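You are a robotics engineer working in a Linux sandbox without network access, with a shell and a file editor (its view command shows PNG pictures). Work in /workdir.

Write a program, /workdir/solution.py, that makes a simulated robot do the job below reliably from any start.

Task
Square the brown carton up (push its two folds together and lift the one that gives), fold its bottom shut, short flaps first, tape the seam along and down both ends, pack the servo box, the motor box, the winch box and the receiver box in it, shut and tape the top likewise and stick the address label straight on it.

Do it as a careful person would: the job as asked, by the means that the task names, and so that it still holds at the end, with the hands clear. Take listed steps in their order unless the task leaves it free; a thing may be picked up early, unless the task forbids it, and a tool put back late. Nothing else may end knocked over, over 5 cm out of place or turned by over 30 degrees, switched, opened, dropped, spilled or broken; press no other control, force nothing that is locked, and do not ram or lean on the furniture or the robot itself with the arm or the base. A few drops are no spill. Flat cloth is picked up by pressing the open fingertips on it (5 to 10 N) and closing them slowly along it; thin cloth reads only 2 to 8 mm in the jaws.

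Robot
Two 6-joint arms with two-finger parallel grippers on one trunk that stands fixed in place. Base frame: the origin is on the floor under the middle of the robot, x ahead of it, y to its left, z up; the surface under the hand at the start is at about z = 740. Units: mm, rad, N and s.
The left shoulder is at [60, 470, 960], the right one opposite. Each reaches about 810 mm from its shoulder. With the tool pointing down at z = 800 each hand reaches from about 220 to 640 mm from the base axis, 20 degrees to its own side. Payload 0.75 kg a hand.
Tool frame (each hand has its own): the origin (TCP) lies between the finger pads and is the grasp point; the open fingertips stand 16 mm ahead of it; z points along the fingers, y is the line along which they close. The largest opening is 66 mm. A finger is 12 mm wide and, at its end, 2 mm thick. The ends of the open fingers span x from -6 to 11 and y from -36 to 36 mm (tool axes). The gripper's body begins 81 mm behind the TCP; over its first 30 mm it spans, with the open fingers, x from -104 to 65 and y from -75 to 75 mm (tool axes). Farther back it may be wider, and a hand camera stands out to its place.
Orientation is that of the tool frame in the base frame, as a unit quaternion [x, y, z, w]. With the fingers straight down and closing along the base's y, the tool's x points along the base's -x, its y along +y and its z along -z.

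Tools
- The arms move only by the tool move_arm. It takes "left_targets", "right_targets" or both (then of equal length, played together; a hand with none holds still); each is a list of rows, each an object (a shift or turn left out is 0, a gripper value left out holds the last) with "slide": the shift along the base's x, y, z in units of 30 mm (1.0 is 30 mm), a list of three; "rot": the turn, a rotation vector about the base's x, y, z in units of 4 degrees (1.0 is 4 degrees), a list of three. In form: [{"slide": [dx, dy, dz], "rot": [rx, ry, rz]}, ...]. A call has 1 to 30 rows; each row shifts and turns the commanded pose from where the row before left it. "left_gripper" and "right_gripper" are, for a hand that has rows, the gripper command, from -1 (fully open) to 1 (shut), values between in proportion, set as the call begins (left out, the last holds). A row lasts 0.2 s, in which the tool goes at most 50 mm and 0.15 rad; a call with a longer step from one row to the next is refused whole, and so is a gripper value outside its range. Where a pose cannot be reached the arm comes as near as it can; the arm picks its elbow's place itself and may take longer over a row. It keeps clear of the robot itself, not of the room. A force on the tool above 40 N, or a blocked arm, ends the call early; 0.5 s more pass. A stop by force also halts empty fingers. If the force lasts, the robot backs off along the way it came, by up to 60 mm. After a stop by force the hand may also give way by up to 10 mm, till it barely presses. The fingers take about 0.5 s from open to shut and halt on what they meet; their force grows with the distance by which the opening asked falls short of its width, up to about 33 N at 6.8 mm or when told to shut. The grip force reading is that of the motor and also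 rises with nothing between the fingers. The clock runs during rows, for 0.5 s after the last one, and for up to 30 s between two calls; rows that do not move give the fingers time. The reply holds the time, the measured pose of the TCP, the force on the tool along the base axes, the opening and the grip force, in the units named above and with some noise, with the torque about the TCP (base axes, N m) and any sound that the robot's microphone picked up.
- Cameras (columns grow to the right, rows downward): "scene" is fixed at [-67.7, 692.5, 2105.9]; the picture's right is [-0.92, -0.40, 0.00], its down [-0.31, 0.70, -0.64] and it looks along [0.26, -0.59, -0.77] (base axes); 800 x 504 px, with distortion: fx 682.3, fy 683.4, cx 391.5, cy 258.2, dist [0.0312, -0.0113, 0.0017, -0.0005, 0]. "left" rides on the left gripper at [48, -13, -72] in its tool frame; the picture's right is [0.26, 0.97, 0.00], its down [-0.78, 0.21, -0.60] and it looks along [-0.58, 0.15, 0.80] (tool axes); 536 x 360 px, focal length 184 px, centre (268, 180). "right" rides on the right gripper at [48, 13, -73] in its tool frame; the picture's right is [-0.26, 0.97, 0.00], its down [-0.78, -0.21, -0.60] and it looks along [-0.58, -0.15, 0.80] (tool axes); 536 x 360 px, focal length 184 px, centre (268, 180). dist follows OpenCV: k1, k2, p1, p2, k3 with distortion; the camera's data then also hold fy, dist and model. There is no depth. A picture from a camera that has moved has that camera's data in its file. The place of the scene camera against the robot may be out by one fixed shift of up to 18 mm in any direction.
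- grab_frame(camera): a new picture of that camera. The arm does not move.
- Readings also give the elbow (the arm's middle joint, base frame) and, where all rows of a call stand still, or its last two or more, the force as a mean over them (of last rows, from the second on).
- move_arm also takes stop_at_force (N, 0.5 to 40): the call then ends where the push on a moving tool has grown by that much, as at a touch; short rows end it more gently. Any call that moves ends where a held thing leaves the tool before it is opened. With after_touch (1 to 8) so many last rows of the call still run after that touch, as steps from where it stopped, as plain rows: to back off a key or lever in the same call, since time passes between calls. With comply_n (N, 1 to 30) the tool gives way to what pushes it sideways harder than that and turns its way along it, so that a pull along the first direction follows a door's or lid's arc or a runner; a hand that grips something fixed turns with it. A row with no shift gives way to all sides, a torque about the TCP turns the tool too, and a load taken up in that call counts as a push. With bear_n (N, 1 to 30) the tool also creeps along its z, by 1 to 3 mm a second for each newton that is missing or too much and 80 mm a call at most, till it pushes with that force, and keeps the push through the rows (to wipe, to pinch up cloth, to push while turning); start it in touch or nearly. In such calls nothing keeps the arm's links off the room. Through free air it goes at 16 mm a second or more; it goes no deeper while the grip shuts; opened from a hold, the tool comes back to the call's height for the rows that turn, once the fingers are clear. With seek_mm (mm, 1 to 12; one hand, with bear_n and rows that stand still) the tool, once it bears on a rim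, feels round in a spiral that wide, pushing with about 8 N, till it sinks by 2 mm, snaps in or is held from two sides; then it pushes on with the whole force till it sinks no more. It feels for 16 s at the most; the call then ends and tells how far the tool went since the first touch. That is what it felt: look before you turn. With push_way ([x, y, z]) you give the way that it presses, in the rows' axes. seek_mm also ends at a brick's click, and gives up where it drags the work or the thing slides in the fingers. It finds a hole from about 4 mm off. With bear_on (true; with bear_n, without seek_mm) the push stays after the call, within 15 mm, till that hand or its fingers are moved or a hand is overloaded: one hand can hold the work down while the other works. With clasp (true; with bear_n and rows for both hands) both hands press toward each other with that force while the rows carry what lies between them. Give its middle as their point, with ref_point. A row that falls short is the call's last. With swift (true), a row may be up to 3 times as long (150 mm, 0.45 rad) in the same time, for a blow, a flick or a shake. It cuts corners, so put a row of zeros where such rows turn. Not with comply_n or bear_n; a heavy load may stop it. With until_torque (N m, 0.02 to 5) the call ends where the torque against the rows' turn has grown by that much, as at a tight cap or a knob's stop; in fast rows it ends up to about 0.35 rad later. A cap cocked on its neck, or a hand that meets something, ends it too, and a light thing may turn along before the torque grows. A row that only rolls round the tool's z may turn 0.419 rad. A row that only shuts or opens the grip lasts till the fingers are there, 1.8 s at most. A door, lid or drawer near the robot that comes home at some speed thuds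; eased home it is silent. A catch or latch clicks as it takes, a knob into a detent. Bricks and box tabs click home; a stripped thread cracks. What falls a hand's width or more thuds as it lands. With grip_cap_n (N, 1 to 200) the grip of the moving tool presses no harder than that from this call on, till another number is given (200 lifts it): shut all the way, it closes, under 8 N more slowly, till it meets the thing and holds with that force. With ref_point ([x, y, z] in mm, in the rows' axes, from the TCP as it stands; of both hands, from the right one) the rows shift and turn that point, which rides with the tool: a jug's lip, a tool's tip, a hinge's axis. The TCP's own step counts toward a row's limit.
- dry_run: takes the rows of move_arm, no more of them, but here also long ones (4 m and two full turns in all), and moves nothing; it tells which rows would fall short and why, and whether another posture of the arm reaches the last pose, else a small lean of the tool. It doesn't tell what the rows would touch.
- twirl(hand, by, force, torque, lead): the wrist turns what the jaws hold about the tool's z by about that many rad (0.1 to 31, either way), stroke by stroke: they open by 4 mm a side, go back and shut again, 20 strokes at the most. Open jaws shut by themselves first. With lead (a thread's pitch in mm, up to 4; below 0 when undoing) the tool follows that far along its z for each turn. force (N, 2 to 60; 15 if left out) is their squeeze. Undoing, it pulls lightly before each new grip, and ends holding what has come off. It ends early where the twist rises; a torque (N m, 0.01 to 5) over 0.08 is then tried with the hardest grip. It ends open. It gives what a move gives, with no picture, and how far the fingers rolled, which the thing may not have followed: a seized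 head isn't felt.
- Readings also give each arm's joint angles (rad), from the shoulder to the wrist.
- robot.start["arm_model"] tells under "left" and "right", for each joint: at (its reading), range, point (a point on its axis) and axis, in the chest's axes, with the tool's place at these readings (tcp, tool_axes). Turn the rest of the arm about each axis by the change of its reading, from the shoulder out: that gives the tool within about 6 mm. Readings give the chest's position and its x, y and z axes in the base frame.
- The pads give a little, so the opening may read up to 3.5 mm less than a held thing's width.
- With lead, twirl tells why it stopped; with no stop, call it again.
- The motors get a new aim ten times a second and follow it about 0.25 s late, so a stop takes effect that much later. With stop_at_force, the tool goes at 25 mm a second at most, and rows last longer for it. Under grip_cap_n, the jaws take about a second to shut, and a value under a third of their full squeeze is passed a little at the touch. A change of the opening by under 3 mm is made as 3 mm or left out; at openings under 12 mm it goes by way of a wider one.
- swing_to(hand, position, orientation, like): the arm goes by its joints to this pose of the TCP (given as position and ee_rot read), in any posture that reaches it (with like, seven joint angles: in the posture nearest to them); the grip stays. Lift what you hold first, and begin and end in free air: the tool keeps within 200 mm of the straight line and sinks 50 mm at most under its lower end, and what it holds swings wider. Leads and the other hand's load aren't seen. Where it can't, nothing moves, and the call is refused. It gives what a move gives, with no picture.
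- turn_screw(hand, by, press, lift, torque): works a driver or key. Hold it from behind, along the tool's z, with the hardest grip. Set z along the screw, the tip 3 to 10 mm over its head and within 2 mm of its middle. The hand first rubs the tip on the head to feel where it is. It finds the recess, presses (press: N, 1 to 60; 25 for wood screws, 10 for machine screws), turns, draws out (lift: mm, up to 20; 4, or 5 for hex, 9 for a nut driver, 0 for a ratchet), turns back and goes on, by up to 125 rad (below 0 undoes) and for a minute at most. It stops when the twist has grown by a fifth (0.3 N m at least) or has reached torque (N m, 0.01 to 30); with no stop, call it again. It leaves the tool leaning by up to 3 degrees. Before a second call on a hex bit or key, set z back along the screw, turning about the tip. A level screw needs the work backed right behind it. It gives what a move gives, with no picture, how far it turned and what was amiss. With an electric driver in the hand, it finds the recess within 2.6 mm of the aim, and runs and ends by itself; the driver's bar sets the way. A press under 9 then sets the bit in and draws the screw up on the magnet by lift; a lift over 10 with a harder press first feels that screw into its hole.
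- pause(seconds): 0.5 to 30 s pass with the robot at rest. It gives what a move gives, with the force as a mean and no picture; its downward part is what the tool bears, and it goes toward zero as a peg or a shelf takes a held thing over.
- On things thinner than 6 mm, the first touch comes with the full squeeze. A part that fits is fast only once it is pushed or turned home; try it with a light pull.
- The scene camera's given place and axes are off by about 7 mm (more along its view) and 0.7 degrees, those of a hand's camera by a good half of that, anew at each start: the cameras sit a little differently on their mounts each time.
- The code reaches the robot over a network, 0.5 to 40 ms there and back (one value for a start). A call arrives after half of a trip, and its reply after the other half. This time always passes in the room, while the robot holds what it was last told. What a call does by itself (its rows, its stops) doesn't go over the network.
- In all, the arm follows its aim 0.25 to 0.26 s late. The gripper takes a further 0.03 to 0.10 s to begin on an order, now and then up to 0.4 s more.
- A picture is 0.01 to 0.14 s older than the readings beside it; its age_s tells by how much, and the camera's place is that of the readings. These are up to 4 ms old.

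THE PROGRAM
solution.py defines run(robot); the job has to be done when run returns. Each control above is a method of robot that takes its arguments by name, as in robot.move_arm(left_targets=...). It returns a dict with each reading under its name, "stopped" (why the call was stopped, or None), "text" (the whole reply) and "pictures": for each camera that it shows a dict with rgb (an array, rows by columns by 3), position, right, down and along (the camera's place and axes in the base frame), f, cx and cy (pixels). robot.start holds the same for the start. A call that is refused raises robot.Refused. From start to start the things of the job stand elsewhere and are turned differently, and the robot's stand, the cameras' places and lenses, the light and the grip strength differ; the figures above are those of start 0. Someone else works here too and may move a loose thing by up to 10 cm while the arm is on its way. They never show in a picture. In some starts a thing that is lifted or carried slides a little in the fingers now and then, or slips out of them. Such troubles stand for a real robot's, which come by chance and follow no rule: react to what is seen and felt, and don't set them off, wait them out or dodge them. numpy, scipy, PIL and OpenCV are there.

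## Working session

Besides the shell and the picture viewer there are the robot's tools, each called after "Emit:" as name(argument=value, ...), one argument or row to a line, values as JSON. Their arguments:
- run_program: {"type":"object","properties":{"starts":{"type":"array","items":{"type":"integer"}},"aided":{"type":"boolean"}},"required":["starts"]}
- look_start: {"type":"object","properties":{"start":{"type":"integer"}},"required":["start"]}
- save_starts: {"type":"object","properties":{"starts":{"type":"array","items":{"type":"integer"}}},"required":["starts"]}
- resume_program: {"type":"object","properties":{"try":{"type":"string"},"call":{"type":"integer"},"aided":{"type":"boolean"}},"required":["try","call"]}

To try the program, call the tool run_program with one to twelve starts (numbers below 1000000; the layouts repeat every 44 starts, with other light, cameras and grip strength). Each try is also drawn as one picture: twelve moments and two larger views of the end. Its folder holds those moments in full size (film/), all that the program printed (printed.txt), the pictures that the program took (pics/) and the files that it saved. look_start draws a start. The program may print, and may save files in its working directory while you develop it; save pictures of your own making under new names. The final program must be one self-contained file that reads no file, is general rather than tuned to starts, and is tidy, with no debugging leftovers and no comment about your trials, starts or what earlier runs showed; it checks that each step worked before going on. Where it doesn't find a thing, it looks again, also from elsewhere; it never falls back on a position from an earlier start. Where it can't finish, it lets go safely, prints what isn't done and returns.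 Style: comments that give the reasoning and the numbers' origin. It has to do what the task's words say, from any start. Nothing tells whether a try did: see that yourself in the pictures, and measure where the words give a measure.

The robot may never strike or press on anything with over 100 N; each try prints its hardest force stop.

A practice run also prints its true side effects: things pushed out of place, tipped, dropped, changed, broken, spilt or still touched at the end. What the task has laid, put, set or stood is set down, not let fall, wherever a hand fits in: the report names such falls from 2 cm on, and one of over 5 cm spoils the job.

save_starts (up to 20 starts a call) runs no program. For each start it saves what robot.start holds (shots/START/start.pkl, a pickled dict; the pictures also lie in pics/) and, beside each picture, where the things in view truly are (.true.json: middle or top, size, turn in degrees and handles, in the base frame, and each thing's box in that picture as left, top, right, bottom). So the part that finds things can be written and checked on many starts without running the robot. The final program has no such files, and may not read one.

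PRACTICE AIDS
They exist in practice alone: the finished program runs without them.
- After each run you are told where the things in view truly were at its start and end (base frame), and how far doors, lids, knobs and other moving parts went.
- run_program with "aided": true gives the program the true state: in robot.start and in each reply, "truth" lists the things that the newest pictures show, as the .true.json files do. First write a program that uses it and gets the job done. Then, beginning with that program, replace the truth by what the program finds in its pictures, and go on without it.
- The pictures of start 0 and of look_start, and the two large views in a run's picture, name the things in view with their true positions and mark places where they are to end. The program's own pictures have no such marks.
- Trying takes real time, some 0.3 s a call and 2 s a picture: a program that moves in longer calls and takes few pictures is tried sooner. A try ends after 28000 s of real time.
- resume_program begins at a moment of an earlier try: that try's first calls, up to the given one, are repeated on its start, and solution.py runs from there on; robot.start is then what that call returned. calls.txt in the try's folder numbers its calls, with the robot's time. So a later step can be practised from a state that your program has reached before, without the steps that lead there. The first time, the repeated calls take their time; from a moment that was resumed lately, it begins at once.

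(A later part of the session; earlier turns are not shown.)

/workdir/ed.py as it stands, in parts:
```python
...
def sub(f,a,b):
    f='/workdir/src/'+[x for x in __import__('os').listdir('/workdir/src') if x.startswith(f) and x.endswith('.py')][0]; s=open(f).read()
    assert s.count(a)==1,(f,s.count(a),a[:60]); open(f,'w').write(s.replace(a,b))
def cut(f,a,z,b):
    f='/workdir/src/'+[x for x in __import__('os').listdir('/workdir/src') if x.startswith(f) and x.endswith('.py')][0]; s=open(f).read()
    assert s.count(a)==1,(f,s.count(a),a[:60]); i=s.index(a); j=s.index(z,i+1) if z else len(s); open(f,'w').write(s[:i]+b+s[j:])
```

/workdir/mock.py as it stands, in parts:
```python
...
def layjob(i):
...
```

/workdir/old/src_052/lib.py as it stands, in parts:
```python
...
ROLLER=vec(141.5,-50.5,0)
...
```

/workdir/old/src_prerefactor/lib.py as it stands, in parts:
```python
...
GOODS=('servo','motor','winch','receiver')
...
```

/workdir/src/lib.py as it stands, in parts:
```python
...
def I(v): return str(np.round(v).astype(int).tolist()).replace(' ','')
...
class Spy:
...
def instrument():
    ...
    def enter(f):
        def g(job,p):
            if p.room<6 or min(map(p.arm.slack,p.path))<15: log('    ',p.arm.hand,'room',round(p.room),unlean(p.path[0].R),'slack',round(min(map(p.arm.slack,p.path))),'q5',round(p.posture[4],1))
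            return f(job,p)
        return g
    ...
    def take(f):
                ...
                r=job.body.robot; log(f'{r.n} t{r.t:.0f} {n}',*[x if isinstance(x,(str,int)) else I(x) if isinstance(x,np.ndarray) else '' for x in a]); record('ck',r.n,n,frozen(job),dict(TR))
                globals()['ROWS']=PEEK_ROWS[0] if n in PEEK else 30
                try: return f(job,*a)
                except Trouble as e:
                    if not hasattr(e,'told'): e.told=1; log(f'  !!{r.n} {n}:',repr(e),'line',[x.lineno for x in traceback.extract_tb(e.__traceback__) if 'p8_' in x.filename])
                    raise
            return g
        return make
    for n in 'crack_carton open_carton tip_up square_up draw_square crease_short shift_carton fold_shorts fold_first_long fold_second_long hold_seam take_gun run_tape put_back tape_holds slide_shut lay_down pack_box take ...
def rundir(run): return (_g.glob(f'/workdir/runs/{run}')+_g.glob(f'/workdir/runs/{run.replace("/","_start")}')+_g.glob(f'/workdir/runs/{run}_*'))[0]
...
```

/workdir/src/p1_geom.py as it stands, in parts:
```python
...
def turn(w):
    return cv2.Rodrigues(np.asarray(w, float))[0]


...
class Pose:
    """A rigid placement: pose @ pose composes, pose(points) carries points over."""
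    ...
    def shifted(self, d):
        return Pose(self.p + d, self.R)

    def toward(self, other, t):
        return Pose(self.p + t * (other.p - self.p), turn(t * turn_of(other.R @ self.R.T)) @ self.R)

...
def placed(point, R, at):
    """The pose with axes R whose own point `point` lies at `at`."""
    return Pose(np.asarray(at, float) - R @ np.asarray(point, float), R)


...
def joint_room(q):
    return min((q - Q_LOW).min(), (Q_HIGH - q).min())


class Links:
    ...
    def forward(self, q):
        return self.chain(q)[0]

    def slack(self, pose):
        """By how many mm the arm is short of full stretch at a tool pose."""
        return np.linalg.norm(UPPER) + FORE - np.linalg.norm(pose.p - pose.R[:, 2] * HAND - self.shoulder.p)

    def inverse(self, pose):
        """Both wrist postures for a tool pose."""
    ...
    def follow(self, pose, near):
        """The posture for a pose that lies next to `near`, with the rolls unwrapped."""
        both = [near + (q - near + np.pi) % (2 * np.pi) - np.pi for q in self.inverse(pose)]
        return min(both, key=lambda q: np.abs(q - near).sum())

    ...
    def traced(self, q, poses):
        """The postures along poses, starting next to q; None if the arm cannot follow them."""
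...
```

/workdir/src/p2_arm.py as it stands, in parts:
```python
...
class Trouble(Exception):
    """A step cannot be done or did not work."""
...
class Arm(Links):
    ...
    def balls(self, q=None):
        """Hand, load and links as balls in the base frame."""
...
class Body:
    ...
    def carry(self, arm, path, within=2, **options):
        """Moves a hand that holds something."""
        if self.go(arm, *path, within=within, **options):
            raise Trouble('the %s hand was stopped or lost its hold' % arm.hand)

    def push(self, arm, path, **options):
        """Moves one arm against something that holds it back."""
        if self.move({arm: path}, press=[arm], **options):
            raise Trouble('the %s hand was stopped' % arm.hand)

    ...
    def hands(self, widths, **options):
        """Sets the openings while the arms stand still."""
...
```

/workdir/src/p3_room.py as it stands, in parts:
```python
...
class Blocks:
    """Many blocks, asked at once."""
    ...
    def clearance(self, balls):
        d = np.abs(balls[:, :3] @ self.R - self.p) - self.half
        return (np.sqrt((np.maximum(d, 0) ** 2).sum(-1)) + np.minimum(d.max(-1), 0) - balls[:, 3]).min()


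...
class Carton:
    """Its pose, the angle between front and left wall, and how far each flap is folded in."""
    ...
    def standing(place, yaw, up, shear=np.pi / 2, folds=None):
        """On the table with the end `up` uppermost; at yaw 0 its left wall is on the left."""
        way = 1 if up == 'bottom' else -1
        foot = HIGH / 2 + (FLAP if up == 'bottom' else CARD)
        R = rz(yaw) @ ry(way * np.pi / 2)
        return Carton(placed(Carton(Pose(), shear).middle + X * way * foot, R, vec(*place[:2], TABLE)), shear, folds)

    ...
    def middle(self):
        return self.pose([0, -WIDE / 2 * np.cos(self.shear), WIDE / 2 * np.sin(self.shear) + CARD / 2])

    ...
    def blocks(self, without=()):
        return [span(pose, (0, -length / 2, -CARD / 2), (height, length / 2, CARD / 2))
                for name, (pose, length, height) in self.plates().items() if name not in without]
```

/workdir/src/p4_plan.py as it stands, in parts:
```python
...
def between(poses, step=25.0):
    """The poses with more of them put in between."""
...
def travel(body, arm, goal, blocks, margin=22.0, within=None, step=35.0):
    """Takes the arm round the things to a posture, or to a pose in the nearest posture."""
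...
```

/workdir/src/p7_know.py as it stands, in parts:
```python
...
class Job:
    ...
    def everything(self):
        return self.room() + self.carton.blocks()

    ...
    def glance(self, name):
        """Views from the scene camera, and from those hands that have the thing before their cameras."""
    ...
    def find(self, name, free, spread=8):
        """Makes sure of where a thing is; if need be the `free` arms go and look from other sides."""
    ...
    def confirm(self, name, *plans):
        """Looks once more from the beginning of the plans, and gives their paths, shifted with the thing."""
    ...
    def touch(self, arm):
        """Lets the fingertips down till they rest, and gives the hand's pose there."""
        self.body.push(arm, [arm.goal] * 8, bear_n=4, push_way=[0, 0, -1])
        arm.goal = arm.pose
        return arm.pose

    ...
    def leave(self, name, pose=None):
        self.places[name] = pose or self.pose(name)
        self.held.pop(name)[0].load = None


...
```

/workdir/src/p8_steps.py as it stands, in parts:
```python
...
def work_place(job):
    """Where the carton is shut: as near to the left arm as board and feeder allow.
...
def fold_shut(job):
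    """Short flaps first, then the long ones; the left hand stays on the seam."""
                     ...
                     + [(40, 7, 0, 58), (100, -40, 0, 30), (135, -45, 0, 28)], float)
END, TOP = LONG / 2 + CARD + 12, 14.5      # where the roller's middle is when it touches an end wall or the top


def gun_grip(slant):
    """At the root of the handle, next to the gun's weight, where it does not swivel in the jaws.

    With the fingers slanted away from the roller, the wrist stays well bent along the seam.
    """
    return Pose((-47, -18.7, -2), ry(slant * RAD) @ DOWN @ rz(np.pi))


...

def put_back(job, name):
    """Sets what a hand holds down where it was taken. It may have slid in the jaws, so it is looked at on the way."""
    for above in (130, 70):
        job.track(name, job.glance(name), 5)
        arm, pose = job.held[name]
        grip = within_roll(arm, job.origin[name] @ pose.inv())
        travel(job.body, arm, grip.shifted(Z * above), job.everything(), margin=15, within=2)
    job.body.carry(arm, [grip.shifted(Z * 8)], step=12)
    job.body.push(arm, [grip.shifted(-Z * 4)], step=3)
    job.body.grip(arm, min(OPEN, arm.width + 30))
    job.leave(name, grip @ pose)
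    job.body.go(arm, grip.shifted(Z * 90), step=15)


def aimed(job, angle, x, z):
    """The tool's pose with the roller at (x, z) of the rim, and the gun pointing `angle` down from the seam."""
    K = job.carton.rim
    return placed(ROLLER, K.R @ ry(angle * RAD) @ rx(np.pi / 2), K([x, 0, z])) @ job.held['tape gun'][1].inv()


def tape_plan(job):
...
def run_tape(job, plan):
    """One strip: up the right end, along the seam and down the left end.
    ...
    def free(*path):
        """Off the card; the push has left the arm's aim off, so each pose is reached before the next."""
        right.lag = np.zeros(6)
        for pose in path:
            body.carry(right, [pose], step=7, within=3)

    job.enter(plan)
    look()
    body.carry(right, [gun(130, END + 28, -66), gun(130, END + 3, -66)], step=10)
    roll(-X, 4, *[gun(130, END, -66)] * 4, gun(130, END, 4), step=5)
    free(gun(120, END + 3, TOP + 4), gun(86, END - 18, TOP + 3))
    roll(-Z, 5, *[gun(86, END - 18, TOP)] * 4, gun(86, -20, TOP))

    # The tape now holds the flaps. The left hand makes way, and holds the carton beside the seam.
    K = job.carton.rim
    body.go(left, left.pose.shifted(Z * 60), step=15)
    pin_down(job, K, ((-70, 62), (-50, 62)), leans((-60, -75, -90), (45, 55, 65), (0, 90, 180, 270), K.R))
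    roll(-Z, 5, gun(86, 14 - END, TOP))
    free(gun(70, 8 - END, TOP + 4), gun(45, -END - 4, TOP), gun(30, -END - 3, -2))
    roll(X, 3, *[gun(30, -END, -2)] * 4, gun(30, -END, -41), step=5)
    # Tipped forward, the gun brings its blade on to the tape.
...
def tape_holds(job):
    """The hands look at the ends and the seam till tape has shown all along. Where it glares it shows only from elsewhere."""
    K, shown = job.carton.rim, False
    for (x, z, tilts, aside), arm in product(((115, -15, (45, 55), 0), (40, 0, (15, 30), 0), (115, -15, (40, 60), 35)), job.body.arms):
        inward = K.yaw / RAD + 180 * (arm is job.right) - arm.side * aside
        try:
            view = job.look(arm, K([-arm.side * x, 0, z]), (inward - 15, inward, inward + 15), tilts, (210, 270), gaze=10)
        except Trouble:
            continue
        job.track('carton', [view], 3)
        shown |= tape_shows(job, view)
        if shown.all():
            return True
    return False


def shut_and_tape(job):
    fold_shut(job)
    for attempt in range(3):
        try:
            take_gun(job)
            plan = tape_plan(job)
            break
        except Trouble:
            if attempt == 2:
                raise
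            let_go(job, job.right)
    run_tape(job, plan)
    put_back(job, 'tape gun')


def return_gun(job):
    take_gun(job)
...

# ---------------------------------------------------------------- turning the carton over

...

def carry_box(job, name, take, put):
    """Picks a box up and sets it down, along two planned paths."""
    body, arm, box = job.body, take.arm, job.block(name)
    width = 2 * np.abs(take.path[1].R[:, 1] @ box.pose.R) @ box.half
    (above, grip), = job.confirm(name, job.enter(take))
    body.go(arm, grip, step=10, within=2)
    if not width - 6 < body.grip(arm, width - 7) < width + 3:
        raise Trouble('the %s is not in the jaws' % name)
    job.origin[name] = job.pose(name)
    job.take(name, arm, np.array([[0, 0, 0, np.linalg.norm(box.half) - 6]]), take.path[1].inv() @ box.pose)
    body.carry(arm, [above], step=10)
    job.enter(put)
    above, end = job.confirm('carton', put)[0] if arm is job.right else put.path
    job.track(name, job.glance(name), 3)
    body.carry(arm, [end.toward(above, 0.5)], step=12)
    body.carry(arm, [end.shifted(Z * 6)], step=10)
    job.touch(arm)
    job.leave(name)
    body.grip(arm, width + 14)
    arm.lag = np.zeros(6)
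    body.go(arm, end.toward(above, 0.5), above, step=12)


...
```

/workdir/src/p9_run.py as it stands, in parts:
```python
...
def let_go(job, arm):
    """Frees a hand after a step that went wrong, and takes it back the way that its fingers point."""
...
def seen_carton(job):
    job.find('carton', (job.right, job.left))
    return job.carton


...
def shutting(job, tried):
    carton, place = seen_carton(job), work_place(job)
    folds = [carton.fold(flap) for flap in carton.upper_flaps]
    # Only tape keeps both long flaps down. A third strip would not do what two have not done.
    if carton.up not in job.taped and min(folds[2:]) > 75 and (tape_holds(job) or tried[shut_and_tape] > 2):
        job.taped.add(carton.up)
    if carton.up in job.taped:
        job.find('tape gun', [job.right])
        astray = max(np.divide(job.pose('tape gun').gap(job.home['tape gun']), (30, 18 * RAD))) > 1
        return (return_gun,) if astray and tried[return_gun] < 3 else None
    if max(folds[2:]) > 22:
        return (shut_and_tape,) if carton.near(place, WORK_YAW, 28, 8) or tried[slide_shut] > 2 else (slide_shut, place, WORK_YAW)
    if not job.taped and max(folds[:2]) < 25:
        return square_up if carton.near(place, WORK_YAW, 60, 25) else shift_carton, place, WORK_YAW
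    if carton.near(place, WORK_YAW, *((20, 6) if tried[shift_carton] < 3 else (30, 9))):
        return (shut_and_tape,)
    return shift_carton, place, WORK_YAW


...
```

View /workdir/v/a.png

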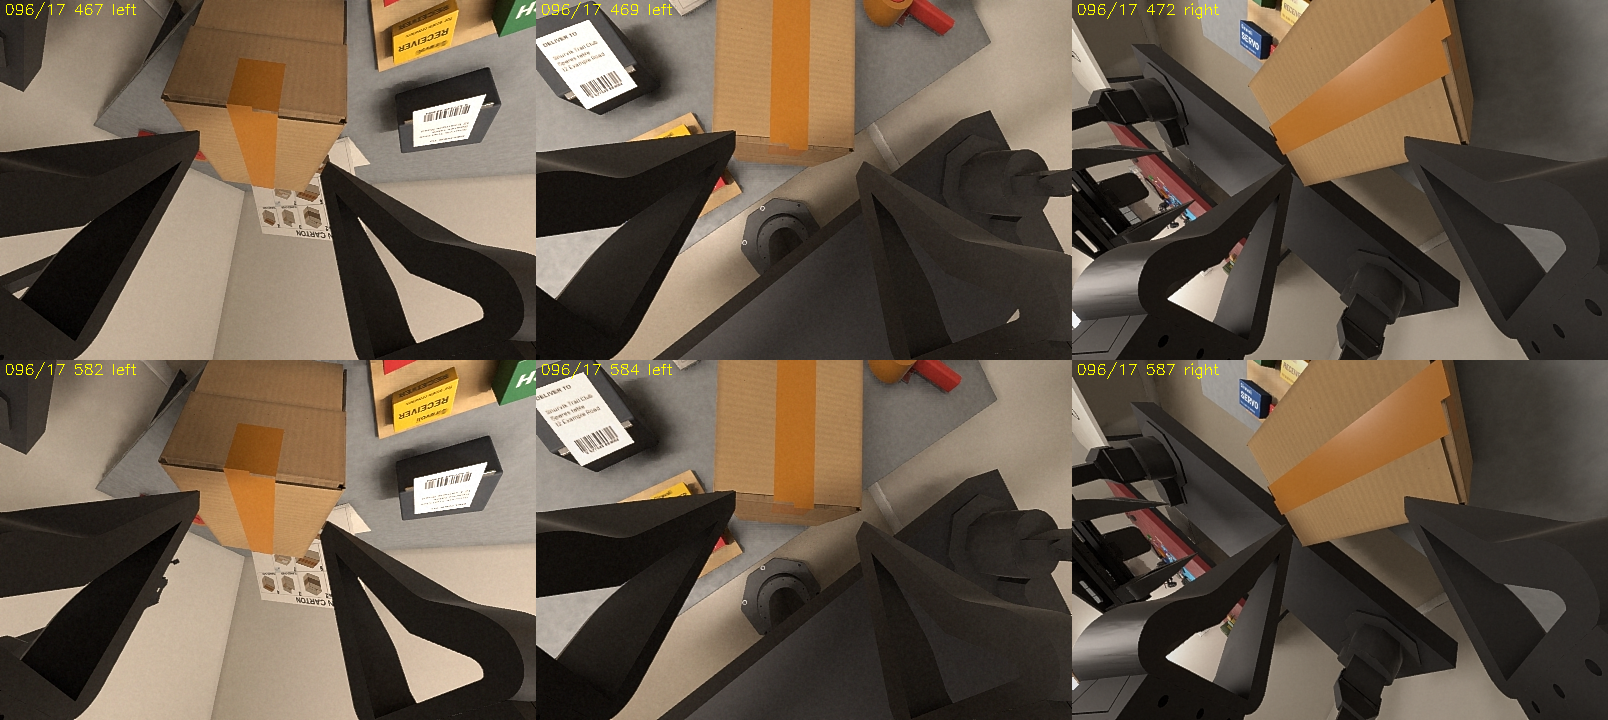

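```bash
cd /workdir
cat > t4.py <<'E'
import sys; sys.path.insert(0,'src'); from lib import *
A=Arm('right'); end,top=136,14.5
def path(K,slant):
    H=gun_grip(slant)
    g=lambda a,x,z: placed(ROLLER,K.R@ry(a*RAD)@rx(np.pi/2),K([x,0,z]))@H
    return [g(130,end+45,-66),g(130,end,-66),g(130,end,top),g(86,118,top),g(86,-122,top),g(70,-128,top),g(45,-140,top),g(30,-139,-2),g(30,-end,-41),g(64,-end,-41),g(55,-end-25,-41),g(55,-end-40,40),g(75,-end-40,110)]
for up in ('bottom','top'):
    for slant in (-25,-15,-8,0,8,15):
        s=f'{up[0]} sl{slant:3d}:'
        for C in [(352,-140),(352,-200),(352,-276),(395,-160),(395,-230),(440,-140),(440,-211)]:
            K=Carton.standing(C,52*RAD,up).rim; P=between(path(K,slant),7); best=None
            for q in A.inverse(P[0]):
                tr=[q]
                for p in P[1:]: tr.append(A.follow(p,tr[-1]))
                tr=np.array(tr); room=min(joint_room(t) for t in tr)
                if best is None or room>best[0]: best=(room,np.abs(tr[:,4]).min(),min(map(A.slack,P)))
            s+=' | %5.2f %.2f %3.0f'%best
        print(s)
K=Carton.standing((395,-200),52*RAD,'bottom').rim; q=A.inverse(path(K,8)[0])[1]
for p in path(K,8): q=A.follow(p,q); print(q.round(2).tolist(),I(p.p))
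E
python t4.py; cat mock.py | head -70
```

```text
b sl-25: |  0.10 0.27 114 |  0.06 0.30 105 | -0.02 0.39  83 |  0.19 0.27  70 |  0.16 0.30  57 |  0.30 0.27  28 |  0.24 0.27  18
b sl-15: |  0.12 0.02 142 |  0.08 0.03 133 |  0.00 0.12 111 |  0.22 0.02  97 |  0.19 0.03  84 |  0.34 0.02  55 |  0.34 0.02  45
b sl -8: |  0.14 0.22 159 |  0.10 0.18 151 |  0.03 0.08 129 |  0.25 0.22 115 |  0.23 0.19 102 |  0.38 0.23  72 |  0.38 0.23  63
b sl  0: |  0.18 0.46 177 |  0.15 0.43 169 |  0.09 0.33 148 |  0.30 0.46 133 |  0.29 0.39 121 |  0.43 0.34  89 |  0.41 0.25  81
b sl  8: |  0.23 0.65 191 |  0.21 0.62 185 |  0.17 0.53 165 |  0.36 0.52 147 |  0.37 0.44 137 |  0.44 0.44 103 |  0.42 0.38  96
b sl 15: |  0.29 0.73 200 |  0.28 0.70 196 |  0.26 0.59 178 |  0.43 0.64 157 |  0.45 0.57 148 |  0.43 0.59 112 |  0.41 0.56 107
t sl-25: |  0.10 0.02 122 |  0.06 0.01 113 | -0.02 0.08  91 |  0.19 0.02  77 |  0.16 0.00  64 |  0.20 0.01  34 |  0.14 0.03  24
t sl-15: |  0.12 0.32 146 |  0.08 0.30 137 |  0.00 0.22 114 |  0.22 0.32 101 |  0.19 0.30  88 |  0.25 0.30  58 |  0.21 0.33  48
t sl -8: |  0.14 0.54 160 |  0.10 0.53 151 |  0.03 0.45 129 |  0.25 0.52 116 |  0.23 0.46 103 |  0.27 0.41  73 |  0.24 0.33  63
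t sl  0: |  0.18 0.72 174 |  0.15 0.70 166 |  0.09 0.63 145 |  0.30 0.60 130 |  0.29 0.53 118 |  0.27 0.51  87 |  0.25 0.46  78
t sl  8: |  0.23 0.83 184 |  0.21 0.82 178 |  0.17 0.73 158 |  0.36 0.75 140 |  0.34 0.70 130 |  0.26 0.68  97 |  0.24 0.66  90
t sl 15: |  0.29 0.96 189 |  0.28 0.96 185 |  0.08 0.88 167 |  0.34 0.90 147 |  0.24 0.88 138 |  0.24 0.85 103 |  0.23 0.86  98
[-0.16, 0.68, 1.6, -1.08, -1.21, 1.45] [654,-399,984]
[-0.11, 0.58, 1.79, -1.01, -1.22, 1.34] [618,-372,984]
[-0.11, 0.41, 1.75, -1.08, -1.12, 1.53] [618,-372,1064]
[0.09, 0.03, 2.09, -1.0, -1.04, 0.74] [504,-283,1131]
[0.92, -0.3, 2.43, 0.01, -0.71, -0.08] [315,-135,1131]
[1.15, -0.27, 2.41, 0.29, -0.73, -0.6] [268,-98,1129]
[1.45, -0.11, 2.36, 0.58, -0.88, -1.24] [199,-44,1096]
[1.54, 0.06, 2.36, 0.62, -1.02, -1.45] [171,-22,1046]
[1.53, 0.18, 2.39, 0.56, -1.14, -1.35] [173,-24,1007]
[1.25, -0.09, 2.48, 0.34, -0.98, -0.69] [246,-81,1068]
[1.43, -0.0, 2.42, 0.52, -1.04, -0.95] [205,-49,1058]
[1.48, -0.18, 2.27, 0.72, -0.79, -1.23] [193,-40,1139]
[1.29, -0.37, 2.15, 0.8, -0.48, -1.05] [243,-79,1226]
# kinematic dry run of the whole job: perfect tracking, no physics, no pictures
import sys,json,os; sys.path.insert(0,'/workdir/src'); import lib; from lib import *
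class Mock:
    class Refused(Exception): pass
    def __init__(s):
        s.q={h:PARKED[h].copy() for h in SIDE}; s.L={h:Links(h) for h in SIDE}; FRICTION[:]=0; WEIGHTS[:]=0; s.w={'left':66.,'right':66.}; s.t=0; s.n=0; s.start=s.reply()
    def reply(s):
        r={'time_s':s.t,'stopped':None,'text':''}
        for h in SIDE: r[h+'_joint angles']=np.insert(s.q[h],2,0); r[h+'_gripper_width']=s.w[h]
        return r
    def swing_to(s,hand,like,**k):
        s.n+=1; s.t+=1.5; s.q[hand]=np.delete(like,2); return s.reply()
    def move_arm(s,**k):
        s.n+=1
        for h,L in s.L.items():
            P=L.forward(s.q[h]); bad=0
            for row in k.get(h+'_targets') or []:
                P=Pose(P.p+30*np.array(row.get('slide',[0,0,0])),turn(4*RAD*np.array(row.get('rot',[0,0,0]),float))@P.R); s.q[h]=L.follow(P,s.q[h])
                if (joint_room(s.q[h])<0 or L.slack(P)<0) and not bad: bad=1; log('  MOCK: out of reach',h,P.p,s.q[h].round(2))
            if h+'_gripper' in k:
                w=(1-k[h+'_gripper'])*33; st=[f.name for f in traceback.extract_stack()]
                s.w[h]=2.2 if 'pinch_flaps' in st or ('tip_up' in st or 'draw_square' in st) and w==0 else 21 if 'take_gun' in st and w==0 else w+6 if 'carry_box' in st else w
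        d=apart(*[a.balls(s.q[a.hand]) for a in s.job.body.arms])
        if d<12: log('  MOCK: arms',round(d),'apart at',s.n)
        s.t+=.5+.2*max(len(k.get(h+'_targets') or []) for h in SIDE)
        return s.reply()
def truth(i):
    T={}
    for c in ['scene','left','right']:
        for t in json.load(open(f'/workdir/shots/{i}/pics/000_{c}.true.json'))['things']: T[t['name']]=t
    return T
def layjob(i):
    rng=np.random.default_rng(i); job=Job(Mock()); job.body.robot.job=job; T=truth(i) if i<20 else {}
    cx,cy=np.subtract(T['address label']['centre'][:2],(124,230)) if T else (rng.uniform(395,506),rng.uniform(-234,-32))
    u=lambda a,b=None:np.r_[rng.uniform(-a,a,2),0]; yaw=lambda a:rz(rng.uniform(-a,a)*RAD)
    B=Pose(vec(cx-61,cy+245,744.5)+u(8),yaw(4)); P={'board':B,'feeder':Pose((cx+124,cy+230,815),yaw(3)),'tape gun':Pose(vec(cx+40,cy-415,769)+u(40)*(1.5,.3,0),rz(10*RAD)@yaw(16))}
    for n,(x,y) in zip(GOODS,((-47,50),(-47,-50),(47,50),(47,-50))): P[n]=B@Pose((x,y,4.5+SIZES[n][2]/2),yaw(6))
    for n in P:
        if TNAME.get(n,n) in T: P[n]=tpose(T[TNAME.get(n,n)])
    C=tpose(T['brown carton'],740) if 'brown carton' in T else Pose(vec(cx,cy,740)+u(30),yaw(9))
    job.carton=job.last_seen=Carton(C,3*RAD); job.places=P; job.home=dict(P); job.set_walls(); return job
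Job.find=lambda *a:None; Job.track=lambda *a:Match(99,1,1,99); Job.glance=lambda *a:[]; Eyes.shoot=lambda *a:(0,0,0); Eyes.view=lambda *a:None
def play(i,first=0,last=99):
    job=layjob(i); t0=time.time()
    try:
        for what,nxt in STAGES[first:last]: pursue(job,nxt)
        park(job); log(i,'DONE',job.body.robot.n,'calls',round(job.body.robot.t),'s; cpu',round(time.time()-t0))
    except Trouble as e: log(i,'FAILED',what,e)
if __name__=='__main__':
    tr=Job.track; instrument(); Job.track=tr; Eyes.view=lambda *a:None; lib.frozen=lambda j:0
    import lib as _l; _l.tape_shows=lambda j,v:np.ones(1,bool)*(j.body.robot.n%2>-1)
    lo,hi=map(int,os.environ.get('ST','0,99').split(','))
    for i in sys.argv[1:]: play(int(i),lo,hi)
```

```bash
cd /workdir; cp -r src old/src_096; cat ed.py; cat > /tmp/e1.py <<'E'
from ed import *
cut('p8','def gun_grip(slant):','def aimed(job', '''def gun_grip(slant, cant=0):
    """At the root of the handle, next to the gun's weight.

    With the fingers slanted away from the roller, the wrist stays well bent along the seam.
    """
    return Pose((-47, -18.7, -2), rx(cant * RAD) @ ry(slant * RAD) @ DOWN @ rz(np.pi))


def gun_way(job, gun, held):
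    """The hand's way on to the lying gun and up with it; `held` is the hand's pose on the gun in the air.

    Lifted flat, the gun would swivel in the jaws under its weight. So it is first rolled on to its
    edge, with its nose on the table. The wrist is turned over as for taping, and its roll then
    reaches the handle only with a cant. A far gun is taken with less slant and drawn nearer.
    """
    right, nose = job.right, ROLLER - (0, 12, 26)
    room = Blocks(job.carton.blocks() + [job.wall])
    for slant, drag, cant in product((SLANT, 4, -6, -18), (0, 70, 140), range(6, 25, 3)):
        first, shift = gun_grip(slant), vec(-drag, 60, 0)
        rolled = [placed(nose, gun.R @ ry(4 * part * RAD) @ rx(roll * RAD), gun(nose) + part * shift) @ first.toward(held, part)
                  for roll, part in ((cant, 0), (32, 0.3), (45, 0.65), (58, 1))]
        grip = gun @ gun_grip(slant, cant)
        way = [grip @ Pose((0, 0, -60)), grip] + rolled + [rolled[-1].shifted(Z * 130)]
        track = right.traced(right.inverse(way[0])[1], between(way))
        if (track and min(map(joint_room, track)) > 0.11 and min(map(right.slack, way)) > 18
                and min(room.clearance(right.balls(q)) for q in track) > -job.leeway):
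            return Plan(right, way, track[0], 0), Plan(right, way[::-1], track[-1], 0)
    raise Trouble('the right hand does not reach the tape gun')


@patient
def take_gun(job):
    body, right, gun = job.body, job.right, job.pose('tape gun')
    body.hands({right: OPEN})
    path, = job.confirm('tape gun', job.enter(gun_way(job, gun, gun_grip(SLANT))[0]))
    body.go(right, path[1], step=10, within=2, grips={right: 56})
    body.go(right, path[2], step=3, grips={right: 0}, rest=3)
    if not 17 < right.width < 27:
        raise Trouble('the tape gun is not in the jaws')
    job.origin.setdefault('tape gun', job.pose('tape gun'))
    job.take('tape gun', right, GUN_BALLS, gun_grip(SLANT).inv())
    body.carry(right, path[3:-1], step=7)
    body.carry(right, path[-1:], step=12)
    job.track('tape gun', job.glance('tape gun'), 3)


def put_gun_back(job):
    """Sets the gun down the way that it was taken up. It may have slid in the jaws, so it is looked at on the way."""
    body, right, place = job.body, job.right, job.origin['tape gun']
    for _ in range(2):
        job.track('tape gun', job.glance('tape gun'), 4)
        path = job.enter(gun_way(job, place, job.held['tape gun'][1].inv())[1]).path
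    body.carry(right, path[1:2], step=10)
    body.push(right, path[2:-2], step=7)
    body.go(right, path[-2], step=2, grips={right: 40}, rest=2)
    job.leave('tape gun', place)
    body.go(right, path[-1].shifted(Z * 30), step=12, grips={right: 56})


def return_gun(job):
    take_gun(job)
    put_gun_back(job)


''')
sub('p8','''END, TOP = ''','''SLANT = 12
END, TOP = ''')
sub('p8','''    free(gun(120, END + 3, TOP + 4), gun(86, END - 18, TOP + 3))
    roll(-Z, 5, *[gun(86, END - 18, TOP)] * 4, gun(86, -20, TOP))
''','''    # The roller has to be well over the edge before it is pressed down, or it drops behind it and jams.
    free(gun(120, END + 3, TOP + 4), gun(86, END - 31, TOP + 3))
    roll(-Z, 5, *[gun(86, END - 31, TOP)] * 3, gun(86, -20, TOP))
    if right.width > 27:
        raise Trouble('the roller has jammed')
''')
sub('p8','''        inward = K.yaw / RAD + 180 * (arm is job.right) - arm.side * aside''','''        inward = K.yaw / RAD + 180 * (arm is job.right) - aside''')
sub('p8','''((115, -15, (45, 55), 0), (40, 0, (15, 30), 0), (115, -15, (40, 60), 35))''','''((115, -15, (45, 55), 20), (40, 0, (15, 30), 0), (115, -15, (40, 60), 45))''')
cut('p8','def shut_and_tape(job):','# ---------------------------------------------------------------- turning the carton over','''def shut_and_tape(job):
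    fold_shut(job)
    for attempt in range(3):
        try:
            take_gun(job)
            plan = tape_plan(job)
            break
        except Trouble:
            if attempt == 2:
                raise
            let_go(job, job.right)
    run_tape(job, plan)
    put_gun_back(job)


''')
sub('p8','''def carry_box(job''','''def put_box_back(job, name):
    arm, pose = job.held[name]
    grip = job.origin[name] @ pose.inv()
    travel(job.body, arm, grip.shifted(Z * 55), job.everything(), margin=15, within=2)
    set_box_down(job, name, grip.shifted(Z * 55), grip)


def set_box_down(job, name, above, end):
    body, arm = job.body, job.held[name][0]
    body.carry(arm, [end.toward(above, 0.5)], step=12)
    body.carry(arm, [end.shifted(Z * 6)], step=10)
    job.touch(arm)
    job.leave(name)
    body.grip(arm, min(OPEN, arm.width + 15))
    arm.lag = np.zeros(6)
    body.go(arm, end.toward(above, 0.5), above, step=12)


def carry_box(job''')
sub('p8','''    body.carry(arm, [end.toward(above, 0.5)], step=12)
    body.carry(arm, [end.shifted(Z * 6)], step=10)
    job.touch(arm)
    job.leave(name)
    body.grip(arm, width + 14)
    arm.lag = np.zeros(6)
    body.go(arm, end.toward(above, 0.5), above, step=12)
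''','''    set_box_down(job, name, above, end)
''')
sub('p9','''        put_back(job, name)''','''        put_box_back(job, name) if name in GOODS else put_gun_back(job)''')
sub('p9','''    carton, place = seen_carton(job), work_place(job)
    folds''','''    if 'tape gun' in job.origin:
        job.find('tape gun', [job.right])
        if max(np.divide(job.pose('tape gun').gap(job.origin['tape gun']), (30, 18 * RAD))) > 1 and tried[return_gun] < 3:
            return (return_gun,)
        del job.origin['tape gun']
    carton, place = seen_carton(job), work_place(job)
    folds''')
sub('p9','''    if carton.up in job.taped:
        job.find('tape gun', [job.right])
        astray = max(np.divide(job.pose('tape gun').gap(job.home['tape gun']), (30, 18 * RAD))) > 1
        return (return_gun,) if astray and tried[return_gun] < 3 else None
''','''    if carton.up in job.taped:
        return None
''')
E
python /tmp/e1.py; sed -i 's/run_tape put_back tape_holds/run_tape put_gun_back put_box_back tape_holds/' src/lib.py
cat > t8.py <<'E'
# the gun's ways for many places
import sys; sys.path.insert(0,'src'); from mock import *
for i in range(int(sys.argv[1]),int(sys.argv[2])):
    job=layjob(i); job.carton=Carton.standing(work_place(job),WORK_YAW,'bottom',folds={(w,'bottom'):np.pi/2 for w in WALLS}); G=job.pose('tape gun')
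    if len(sys.argv)>3: G=job.places['tape gun']=G.shifted(vec(float(sys.argv[3]),float(sys.argv[4]),0))
    s=f'{i} gun{I(G.p[:2])} y{G.yaw/RAD:.0f} c{I(job.carton.middle[:2])}'
    try:
        up,down=gun_way(job,G,gun_grip(SLANT)); g=(G.inv()@up.path[1]).R[:,2]
        s+=f' slant{-np.arcsin(g[0])/RAD:.0f} cant{np.arctan2(g[1],-g[2])/RAD:.0f} q{up.posture.round(1).tolist()} shift{I(up.path[-2].p-up.path[1].p)}'
        take_gun(job); worst=[0]; mv=job.body.robot.move_arm
        def spy(**k):
            q=job.body.robot.q['right']; P=job.right.forward(q)
            for row in k.get('right_targets') or []:
                P=Pose(P.p,turn(4*RAD*np.array(row.get('rot',[0,0,0]),float))@P.R); worst[0]=max(worst[0],abs((P.R@job.held['tape gun'][1].R)[2,2]))
            return mv(**k)
        job.body.robot.move_arm=spy
        job.enter(tape_plan(job)); s+=f' to {worst[0]:.2f}'
        job.body.go(job.right,aimed(job,130,END+45,60),aimed(job,86,0,60),aimed(job,75,-END-40,110)); worst[0]=0
        job.enter(gun_way(job,G,gun_grip(SLANT))[1]); s+=f' back {worst[0]:.2f}'
    except Trouble as e: s+=' '+str(e)
    print(s)
E
python t8.py 0 20
```

```text
# sub(file, old, new): exact, unique replacement; between(file, start, end, new): replace from start up to (not including) end
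def sub(f,a,b):
    f='/workdir/src/'+[x for x in __import__('os').listdir('/workdir/src') if x.startswith(f) and x.endswith('.py')][0]; s=open(f).read()
    assert s.count(a)==1,(f,s.count(a),a[:60]); open(f,'w').write(s.replace(a,b))
def cut(f,a,z,b):
    f='/workdir/src/'+[x for x in __import__('os').listdir('/workdir/src') if x.startswith(f) and x.endswith('.py')][0]; s=open(f).read()
    assert s.count(a)==1,(f,s.count(a),a[:60]); i=s.index(a); j=s.index(z,i+1) if z else len(s); open(f,'w').write(s[:i]+b+s[j:])
0 gun[483,-639] y13 c[352,-276] the right hand does not reach the tape gun
1 gun[412,-565] y20 c[352,-165] the right hand does not reach the tape gun
2 gun[504,-545] y0 c[395,-160] the right hand does not reach the tape gun
3 gun[387,-449] y9 c[352,-140] slant12 cant18 q[-0.2, 0.3, 2.1, -2.9, -1.1, -0.5] shift[-59,20,39] to 0.52 back 0.53
4 gun[452,-504] y20 c[352,-140] the right hand does not reach the tape gun
5 gun[381,-616] y7 c[352,-213] the right hand does not reach the tape gun
6 gun[593,-460] y16 c[432,-140] the right hand does not reach the tape gun
7 gun[522,-550] y-6 c[436,-165] the right hand does not reach the tape gun
8 gun[579,-566] y8 c[431,-155] the right hand does not reach the tape gun
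9 gun[511,-553] y22 c[395,-160] the right hand does not reach the tape gun
10 gun[446,-609] y16 c[352,-205] the right hand does not reach the tape gun
11 gun[504,-470] y-4 c[438,-140] slant12 cant15 q[-0.2, 0.5, 1.6, -2.9, -1.2, -0.3] shift[-69,19,39] to 0.52 back 0.53
12 gun[467,-569] y15 c[388,-160] the right hand does not reach the tape gun
13 gun[484,-502] y14 c[442,-140] the right hand does not reach the tape gun
14 gun[505,-459] y18 c[378,-140] the right hand does not reach the tape gun
15 gun[499,-551] y17 c[379,-165] the right hand does not reach the tape gun
16 gun[450,-474] y22 c[352,-140] the right hand does not reach the tape gun
17 gun[501,-616] y8 c[439,-211] the right hand does not reach the tape gun
18 gun[515,-553] y10 c[437,-170] the right hand does not reach the tape gun
19 gun[529,-590] y10 c[438,-216] the right hand does not reach the tape gun
```

```bash
cd /workdir; cat > /tmp/t.py <<'E'
import sys; sys.path.insert(0,'/workdir'); sys.path.insert(0,'/workdir/src'); from mock import *
for i in (0,1,2,5,6,7,9,16,19):
    job=layjob(i); G=job.pose('tape gun'); A=job.right; s=f'{i} {I(G.p[:2])} y{G.yaw/RAD:.0f}'
    for sl in (12,0,-12,-24):
        c=next((c for c in range(0,40) if -2.94<A.inverse(G@gun_grip(sl,c))[1][3]<0),None); P=G@gun_grip(sl,c or 0)
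        s+=f' | sl{sl} c{c} q5 {A.inverse(P)[1][4]:.1f} slack{A.slack(P@Pose((0,0,-60))):.0f}'
    job.carton=Carton.standing(work_place(job),WORK_YAW,'bottom',folds={(w,'bottom'):np.pi/2 for w in WALLS})
    nose=ROLLER-(0,12,26); P=placed(nose,G.R@ry(4*RAD)@rx(58*RAD),G(nose)+(0,60,0))@gun_grip(12); q=A.inverse(P)[1]
    s+=f' wall{Blocks([job.wall]).clearance(A.balls(q)):.0f} carton{Blocks(job.carton.blocks()).clearance(A.balls(q)):.0f}'
    print(s, A.inverse(P)[0].round(1).tolist(), A.inverse(G@gun_grip(12))[0].round(2).tolist()[3:])
E
python /tmp/t.py
```

```text
0 [483,-639] y13 | sl12 c32 q5 -1.6 slack43 | sl0 c15 q5 -1.1 slack126 | sl-12 c0 q5 -0.6 slack211 | sl-24 c0 q5 -0.5 slack247 wall51 carton201 [-0.6, 1.2, 0.7, 0.5, 2.1, 2.3] [-0.15, 1.04, 2.57]
1 [412,-565] y20 | sl12 c34 q5 -1.4 slack124 | sl0 c13 q5 -0.8 slack219 | sl-12 c0 q5 -0.4 slack297 | sl-24 c0 q5 -0.4 slack330 wall43 carton236 [-0.5, 0.9, 1.4, 0.4, 1.9, 2.1] [-0.18, 0.83, 2.6]
2 [504,-545] y0 | sl12 c16 q5 -1.2 slack123 | sl0 c9 q5 -0.8 slack182 | sl-12 c3 q5 -0.5 slack242 | sl-24 c0 q5 -0.2 slack297 wall34 carton211 [-0.5, 0.9, 1.3, 0.7, 1.7, 2.4] [-0.05, 1.04, 2.96]
5 [381,-616] y7 | sl12 c30 q5 -1.2 slack154 | sl0 c11 q5 -0.8 slack242 | sl-12 c0 q5 -0.4 slack314 | sl-24 c0 q5 -0.3 slack351 wall31 carton236 [-0.7, 0.8, 1.5, 0.4, 1.8, 2.1] [-0.16, 0.81, 2.66]
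6 [593,-460] y16 | sl12 c18 q5 -1.5 slack32 | sl0 c11 q5 -1.1 slack91 | sl-12 c4 q5 -0.7 slack153 | sl-24 c0 q5 -0.4 slack209 wall41 carton168 [-0.2, 1.5, 0.2, 0.8, 2.2, 2.8] [-0.06, 1.28, 2.88]
7 [522,-550] y-6 | sl12 c14 q5 -1.1 slack115 | sl0 c9 q5 -0.8 slack171 | sl-12 c4 q5 -0.5 slack228 | sl-24 c0 q5 -0.2 slack284 wall38 carton205 [-0.5, 0.9, 1.3, 0.7, 1.7, 2.4] [-0.03, 1.08, 3.05]
9 [511,-553] y22 | sl12 c29 q5 -1.5 slack53 | sl0 c14 q5 -1.0 slack131 | sl-12 c0 q5 -0.6 slack212 | sl-24 c0 q5 -0.4 slack251 wall56 carton235 [-0.4, 1.2, 0.7, 0.5, 2.2, 2.4] [-0.14, 1.05, 2.62]
16 [450,-474] y22 | sl12 c22 q5 -1.2 slack152 | sl0 c10 q5 -0.8 slack222 | sl-12 c0 q5 -0.4 slack291 | sl-24 c0 q5 -0.3 slack335 wall31 carton174 [-0.3, 0.9, 1.4, 0.5, 1.8, 2.2] [-0.12, 0.89, 2.78]
19 [529,-590] y10 | sl12 c23 q5 -1.4 slack55 | sl0 c12 q5 -1.0 slack123 | sl-12 c1 q5 -0.6 slack195 | sl-24 c0 q5 -0.4 slack242 wall58 carton205 [-0.5, 1.2, 0.7, 0.6, 2.1, 2.5] [-0.1, 1.12, 2.73]
```

```bash
cd /workdir; cat > /tmp/e1.py <<'E'
from ed import *
cut('p8','def gun_grip(slant, cant=0):','@patient\ndef take_gun', '''def gun_grip(slant, cant=0):
    """At the root of the handle, next to the gun's weight. The fingers meet its lower edges, and it swivels about these.

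    With the fingers slanted away from the roller, the wrist stays well bent along the seam.
    """
    return placed((2, 0, 12), rx(cant * RAD) @ ry(slant * RAD) @ DOWN @ rz(np.pi), (-47.5, -18.7, -14))


def gun_way(job, gun, held):
    """The ways up with the lying gun and down again; `held` is the hand's pose on the gun in the air.

    Lifted flat, the gun would swivel in the jaws under its weight. So it is first rolled on to its
    edge, with its nose on the table, which also sets the slant. The wrist is already turned over as
    for taping; it reaches the handle only with the fingers pointing forward.
    """
    right, nose = job.right, ROLLER - (0, 12, 26)
    room = Blocks(job.carton.blocks() + [job.wall])
    for cant, slant, yaw, drag in product((0, 4, 8, 12), (-12, -20, -5), (-25, -40), (0, 70, 140)):
        grip = gun @ gun_grip(slant, cant)
        way = [grip @ Pose((0, 0, -60)), grip]
        for roll, moved, slanted in ((cant, 0, 0), (20, 0.3, 0.1), (35, 0.7, 0.5), (46, 1, 1), (58, 1, 1)):
            R = rz(moved * (yaw * RAD - gun.yaw)) @ gun.R @ ry(4 * moved * RAD) @ rx(roll * RAD)
            hand = gun_grip(slant).toward(held, slanted)
            at = vec(*grip.p[:2], TABLE + 3) + moved * vec(-drag, 25, 0) + Z * (R @ (hand.p - nose))[2]
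            way.append(Pose(at, R @ hand.R))
        way.append(way[-1].shifted(Z * 130))
        track = right.traced(right.inverse(way[0])[1], between(way))
        if (track and min(map(joint_room, track)) > 0.12 and max(q[4] for q in track) < -0.4 and min(map(right.slack, way)) > 18
                and min(room.clearance(right.balls(q)) for q in track) > -job.leeway):
            return Plan(right, way, track[0], 0), Plan(right, way[::-1], track[-1], 0)
    raise Trouble('the right hand does not reach the tape gun')


''')
E
python /tmp/e1.py; sed -i "s/s+=f' slant{-np/s+=f' yaw{(up.path[-1]@gun_grip(SLANT).inv()).yaw\/RAD:.0f} slant{-np/; s/ q{up.posture.round(1).tolist()}//" t8.py; python t8.py 0 20;  python t8.py 0 10 90 -30; python t8.py 0 10 -70 -60
```

```text
0 gun[483,-639] y13 c[352,-276] yaw-40 slant-12 cant-0 shift[0,25,40] to 0.51 back 0.53
1 gun[412,-565] y20 c[352,-165] yaw-25 slant-12 cant0 shift[0,25,40] to 0.51 back 0.53
2 gun[504,-545] y0 c[395,-160] yaw-25 slant-12 cant4 shift[0,25,40] to 0.51 back 0.53
3 gun[387,-449] y9 c[352,-140] yaw-25 slant-5 cant8 shift[0,25,39] to 0.51 back 0.53
4 gun[452,-504] y20 c[352,-140] yaw-25 slant-12 cant4 shift[0,25,40] to 0.51 back 0.53
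5 gun[381,-616] y7 c[352,-213] yaw-40 slant-12 cant4 shift[0,25,40] to 0.51 back 0.53
6 gun[593,-460] y16 c[432,-140] yaw-25 slant-20 cant0 shift[0,25,40] to 0.50 back 0.53
7 gun[522,-550] y-6 c[436,-165] yaw-25 slant-12 cant8 shift[0,25,40] to 0.51 back 0.53
8 gun[579,-566] y8 c[431,-155] yaw-25 slant-20 cant0 shift[0,25,40] to 0.50 back 0.53
9 gun[511,-553] y22 c[395,-160] yaw-25 slant-12 cant0 shift[0,25,40] to 0.51 back 0.53
10 gun[446,-609] y16 c[352,-205] yaw-40 slant-12 cant0 shift[0,25,40] to 0.51 back 0.53
11 gun[504,-470] y-4 c[438,-140] yaw-25 slant-12 cant8 shift[0,25,40] to 0.51 back 0.53
12 gun[467,-569] y15 c[388,-160] yaw-25 slant-12 cant-0 shift[0,25,40] to 0.51 back 0.53
13 gun[484,-502] y14 c[442,-140] yaw-25 slant-12 cant4 shift[0,25,40] to 0.51 back 0.53
14 gun[505,-459] y18 c[378,-140] yaw-25 slant-12 cant4 shift[0,25,40] to 0.51 back 0.53
15 gun[499,-551] y17 c[379,-165] yaw-25 slant-12 cant-0 shift[0,25,40] to 0.51 back 0.53
16 gun[450,-474] y22 c[352,-140] yaw-40 slant-12 cant4 shift[0,25,40] to 0.51 back 0.53
17 gun[501,-616] y8 c[439,-211] yaw-40 slant-12 cant4 shift[0,25,40] to 0.51 back 0.53
18 gun[515,-553] y10 c[437,-170] yaw-25 slant-12 cant4 shift[0,25,40] to 0.51 back 0.53
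19 gun[529,-590] y10 c[438,-216] yaw-25 slant-20 cant-0 shift[-70,25,40] to 0.52 back 0.53
0 gun[573,-669] y13 c[352,-276] yaw-40 slant-20 cant-0 shift[0,25,40] to 0.50 back 0.59
1 gun[502,-595] y20 c[352,-165] the right hand does not reach the tape gun
2 gun[594,-575] y0 c[395,-160] yaw-25 slant-20 cant4 shift[0,25,40] to 0.50 back 0.53
3 gun[477,-479] y9 c[352,-140] the right hand does not reach the tape gun
4 gun[542,-534] y20 c[352,-140] the right hand does not reach the tape gun
5 gun[471,-646] y7 c[352,-213] yaw-40 slant-12 cant-0 shift[0,25,40] to 0.51 back 0.53
6 gun[683,-490] y16 c[432,-140] yaw-40 slant-20 cant0 shift[0,25,40] to 0.50 back 0.53
7 gun[612,-580] y-6 c[436,-165] yaw-25 slant-20 cant4 shift[-70,25,40] to 0.51 back 0.53
8 gun[669,-596] y8 c[431,-155] yaw-40 slant-20 cant0 shift[-70,25,40] to 0.50 back 0.53
9 gun[601,-583] y22 c[395,-160] yaw-40 slant-20 cant-0 shift[0,25,40] to 0.50 back 0.53
0 gun[413,-699] y13 c[352,-276] the right hand does not reach the tape gun
1 gun[342,-625] y20 c[352,-165] the right hand does not reach the tape gun
2 gun[434,-605] y0 c[395,-160] the right hand does not reach the tape gun
3 gun[317,-509] y9 c[352,-140] the right hand does not reach the tape gun
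4 gun[382,-564] y20 c[352,-140] the right hand does not reach the tape gun
5 gun[311,-676] y7 c[352,-213] the right hand does not reach the tape gun
6 gun[523,-520] y16 c[432,-140] the right hand does not reach the tape gun
7 gun[452,-610] y-6 c[436,-165] the right hand does not reach the tape gun
8 gun[509,-626] y8 c[431,-155] the right hand does not reach the tape gun
9 gun[441,-613] y22 c[395,-160] the right hand does not reach the tape gun
```

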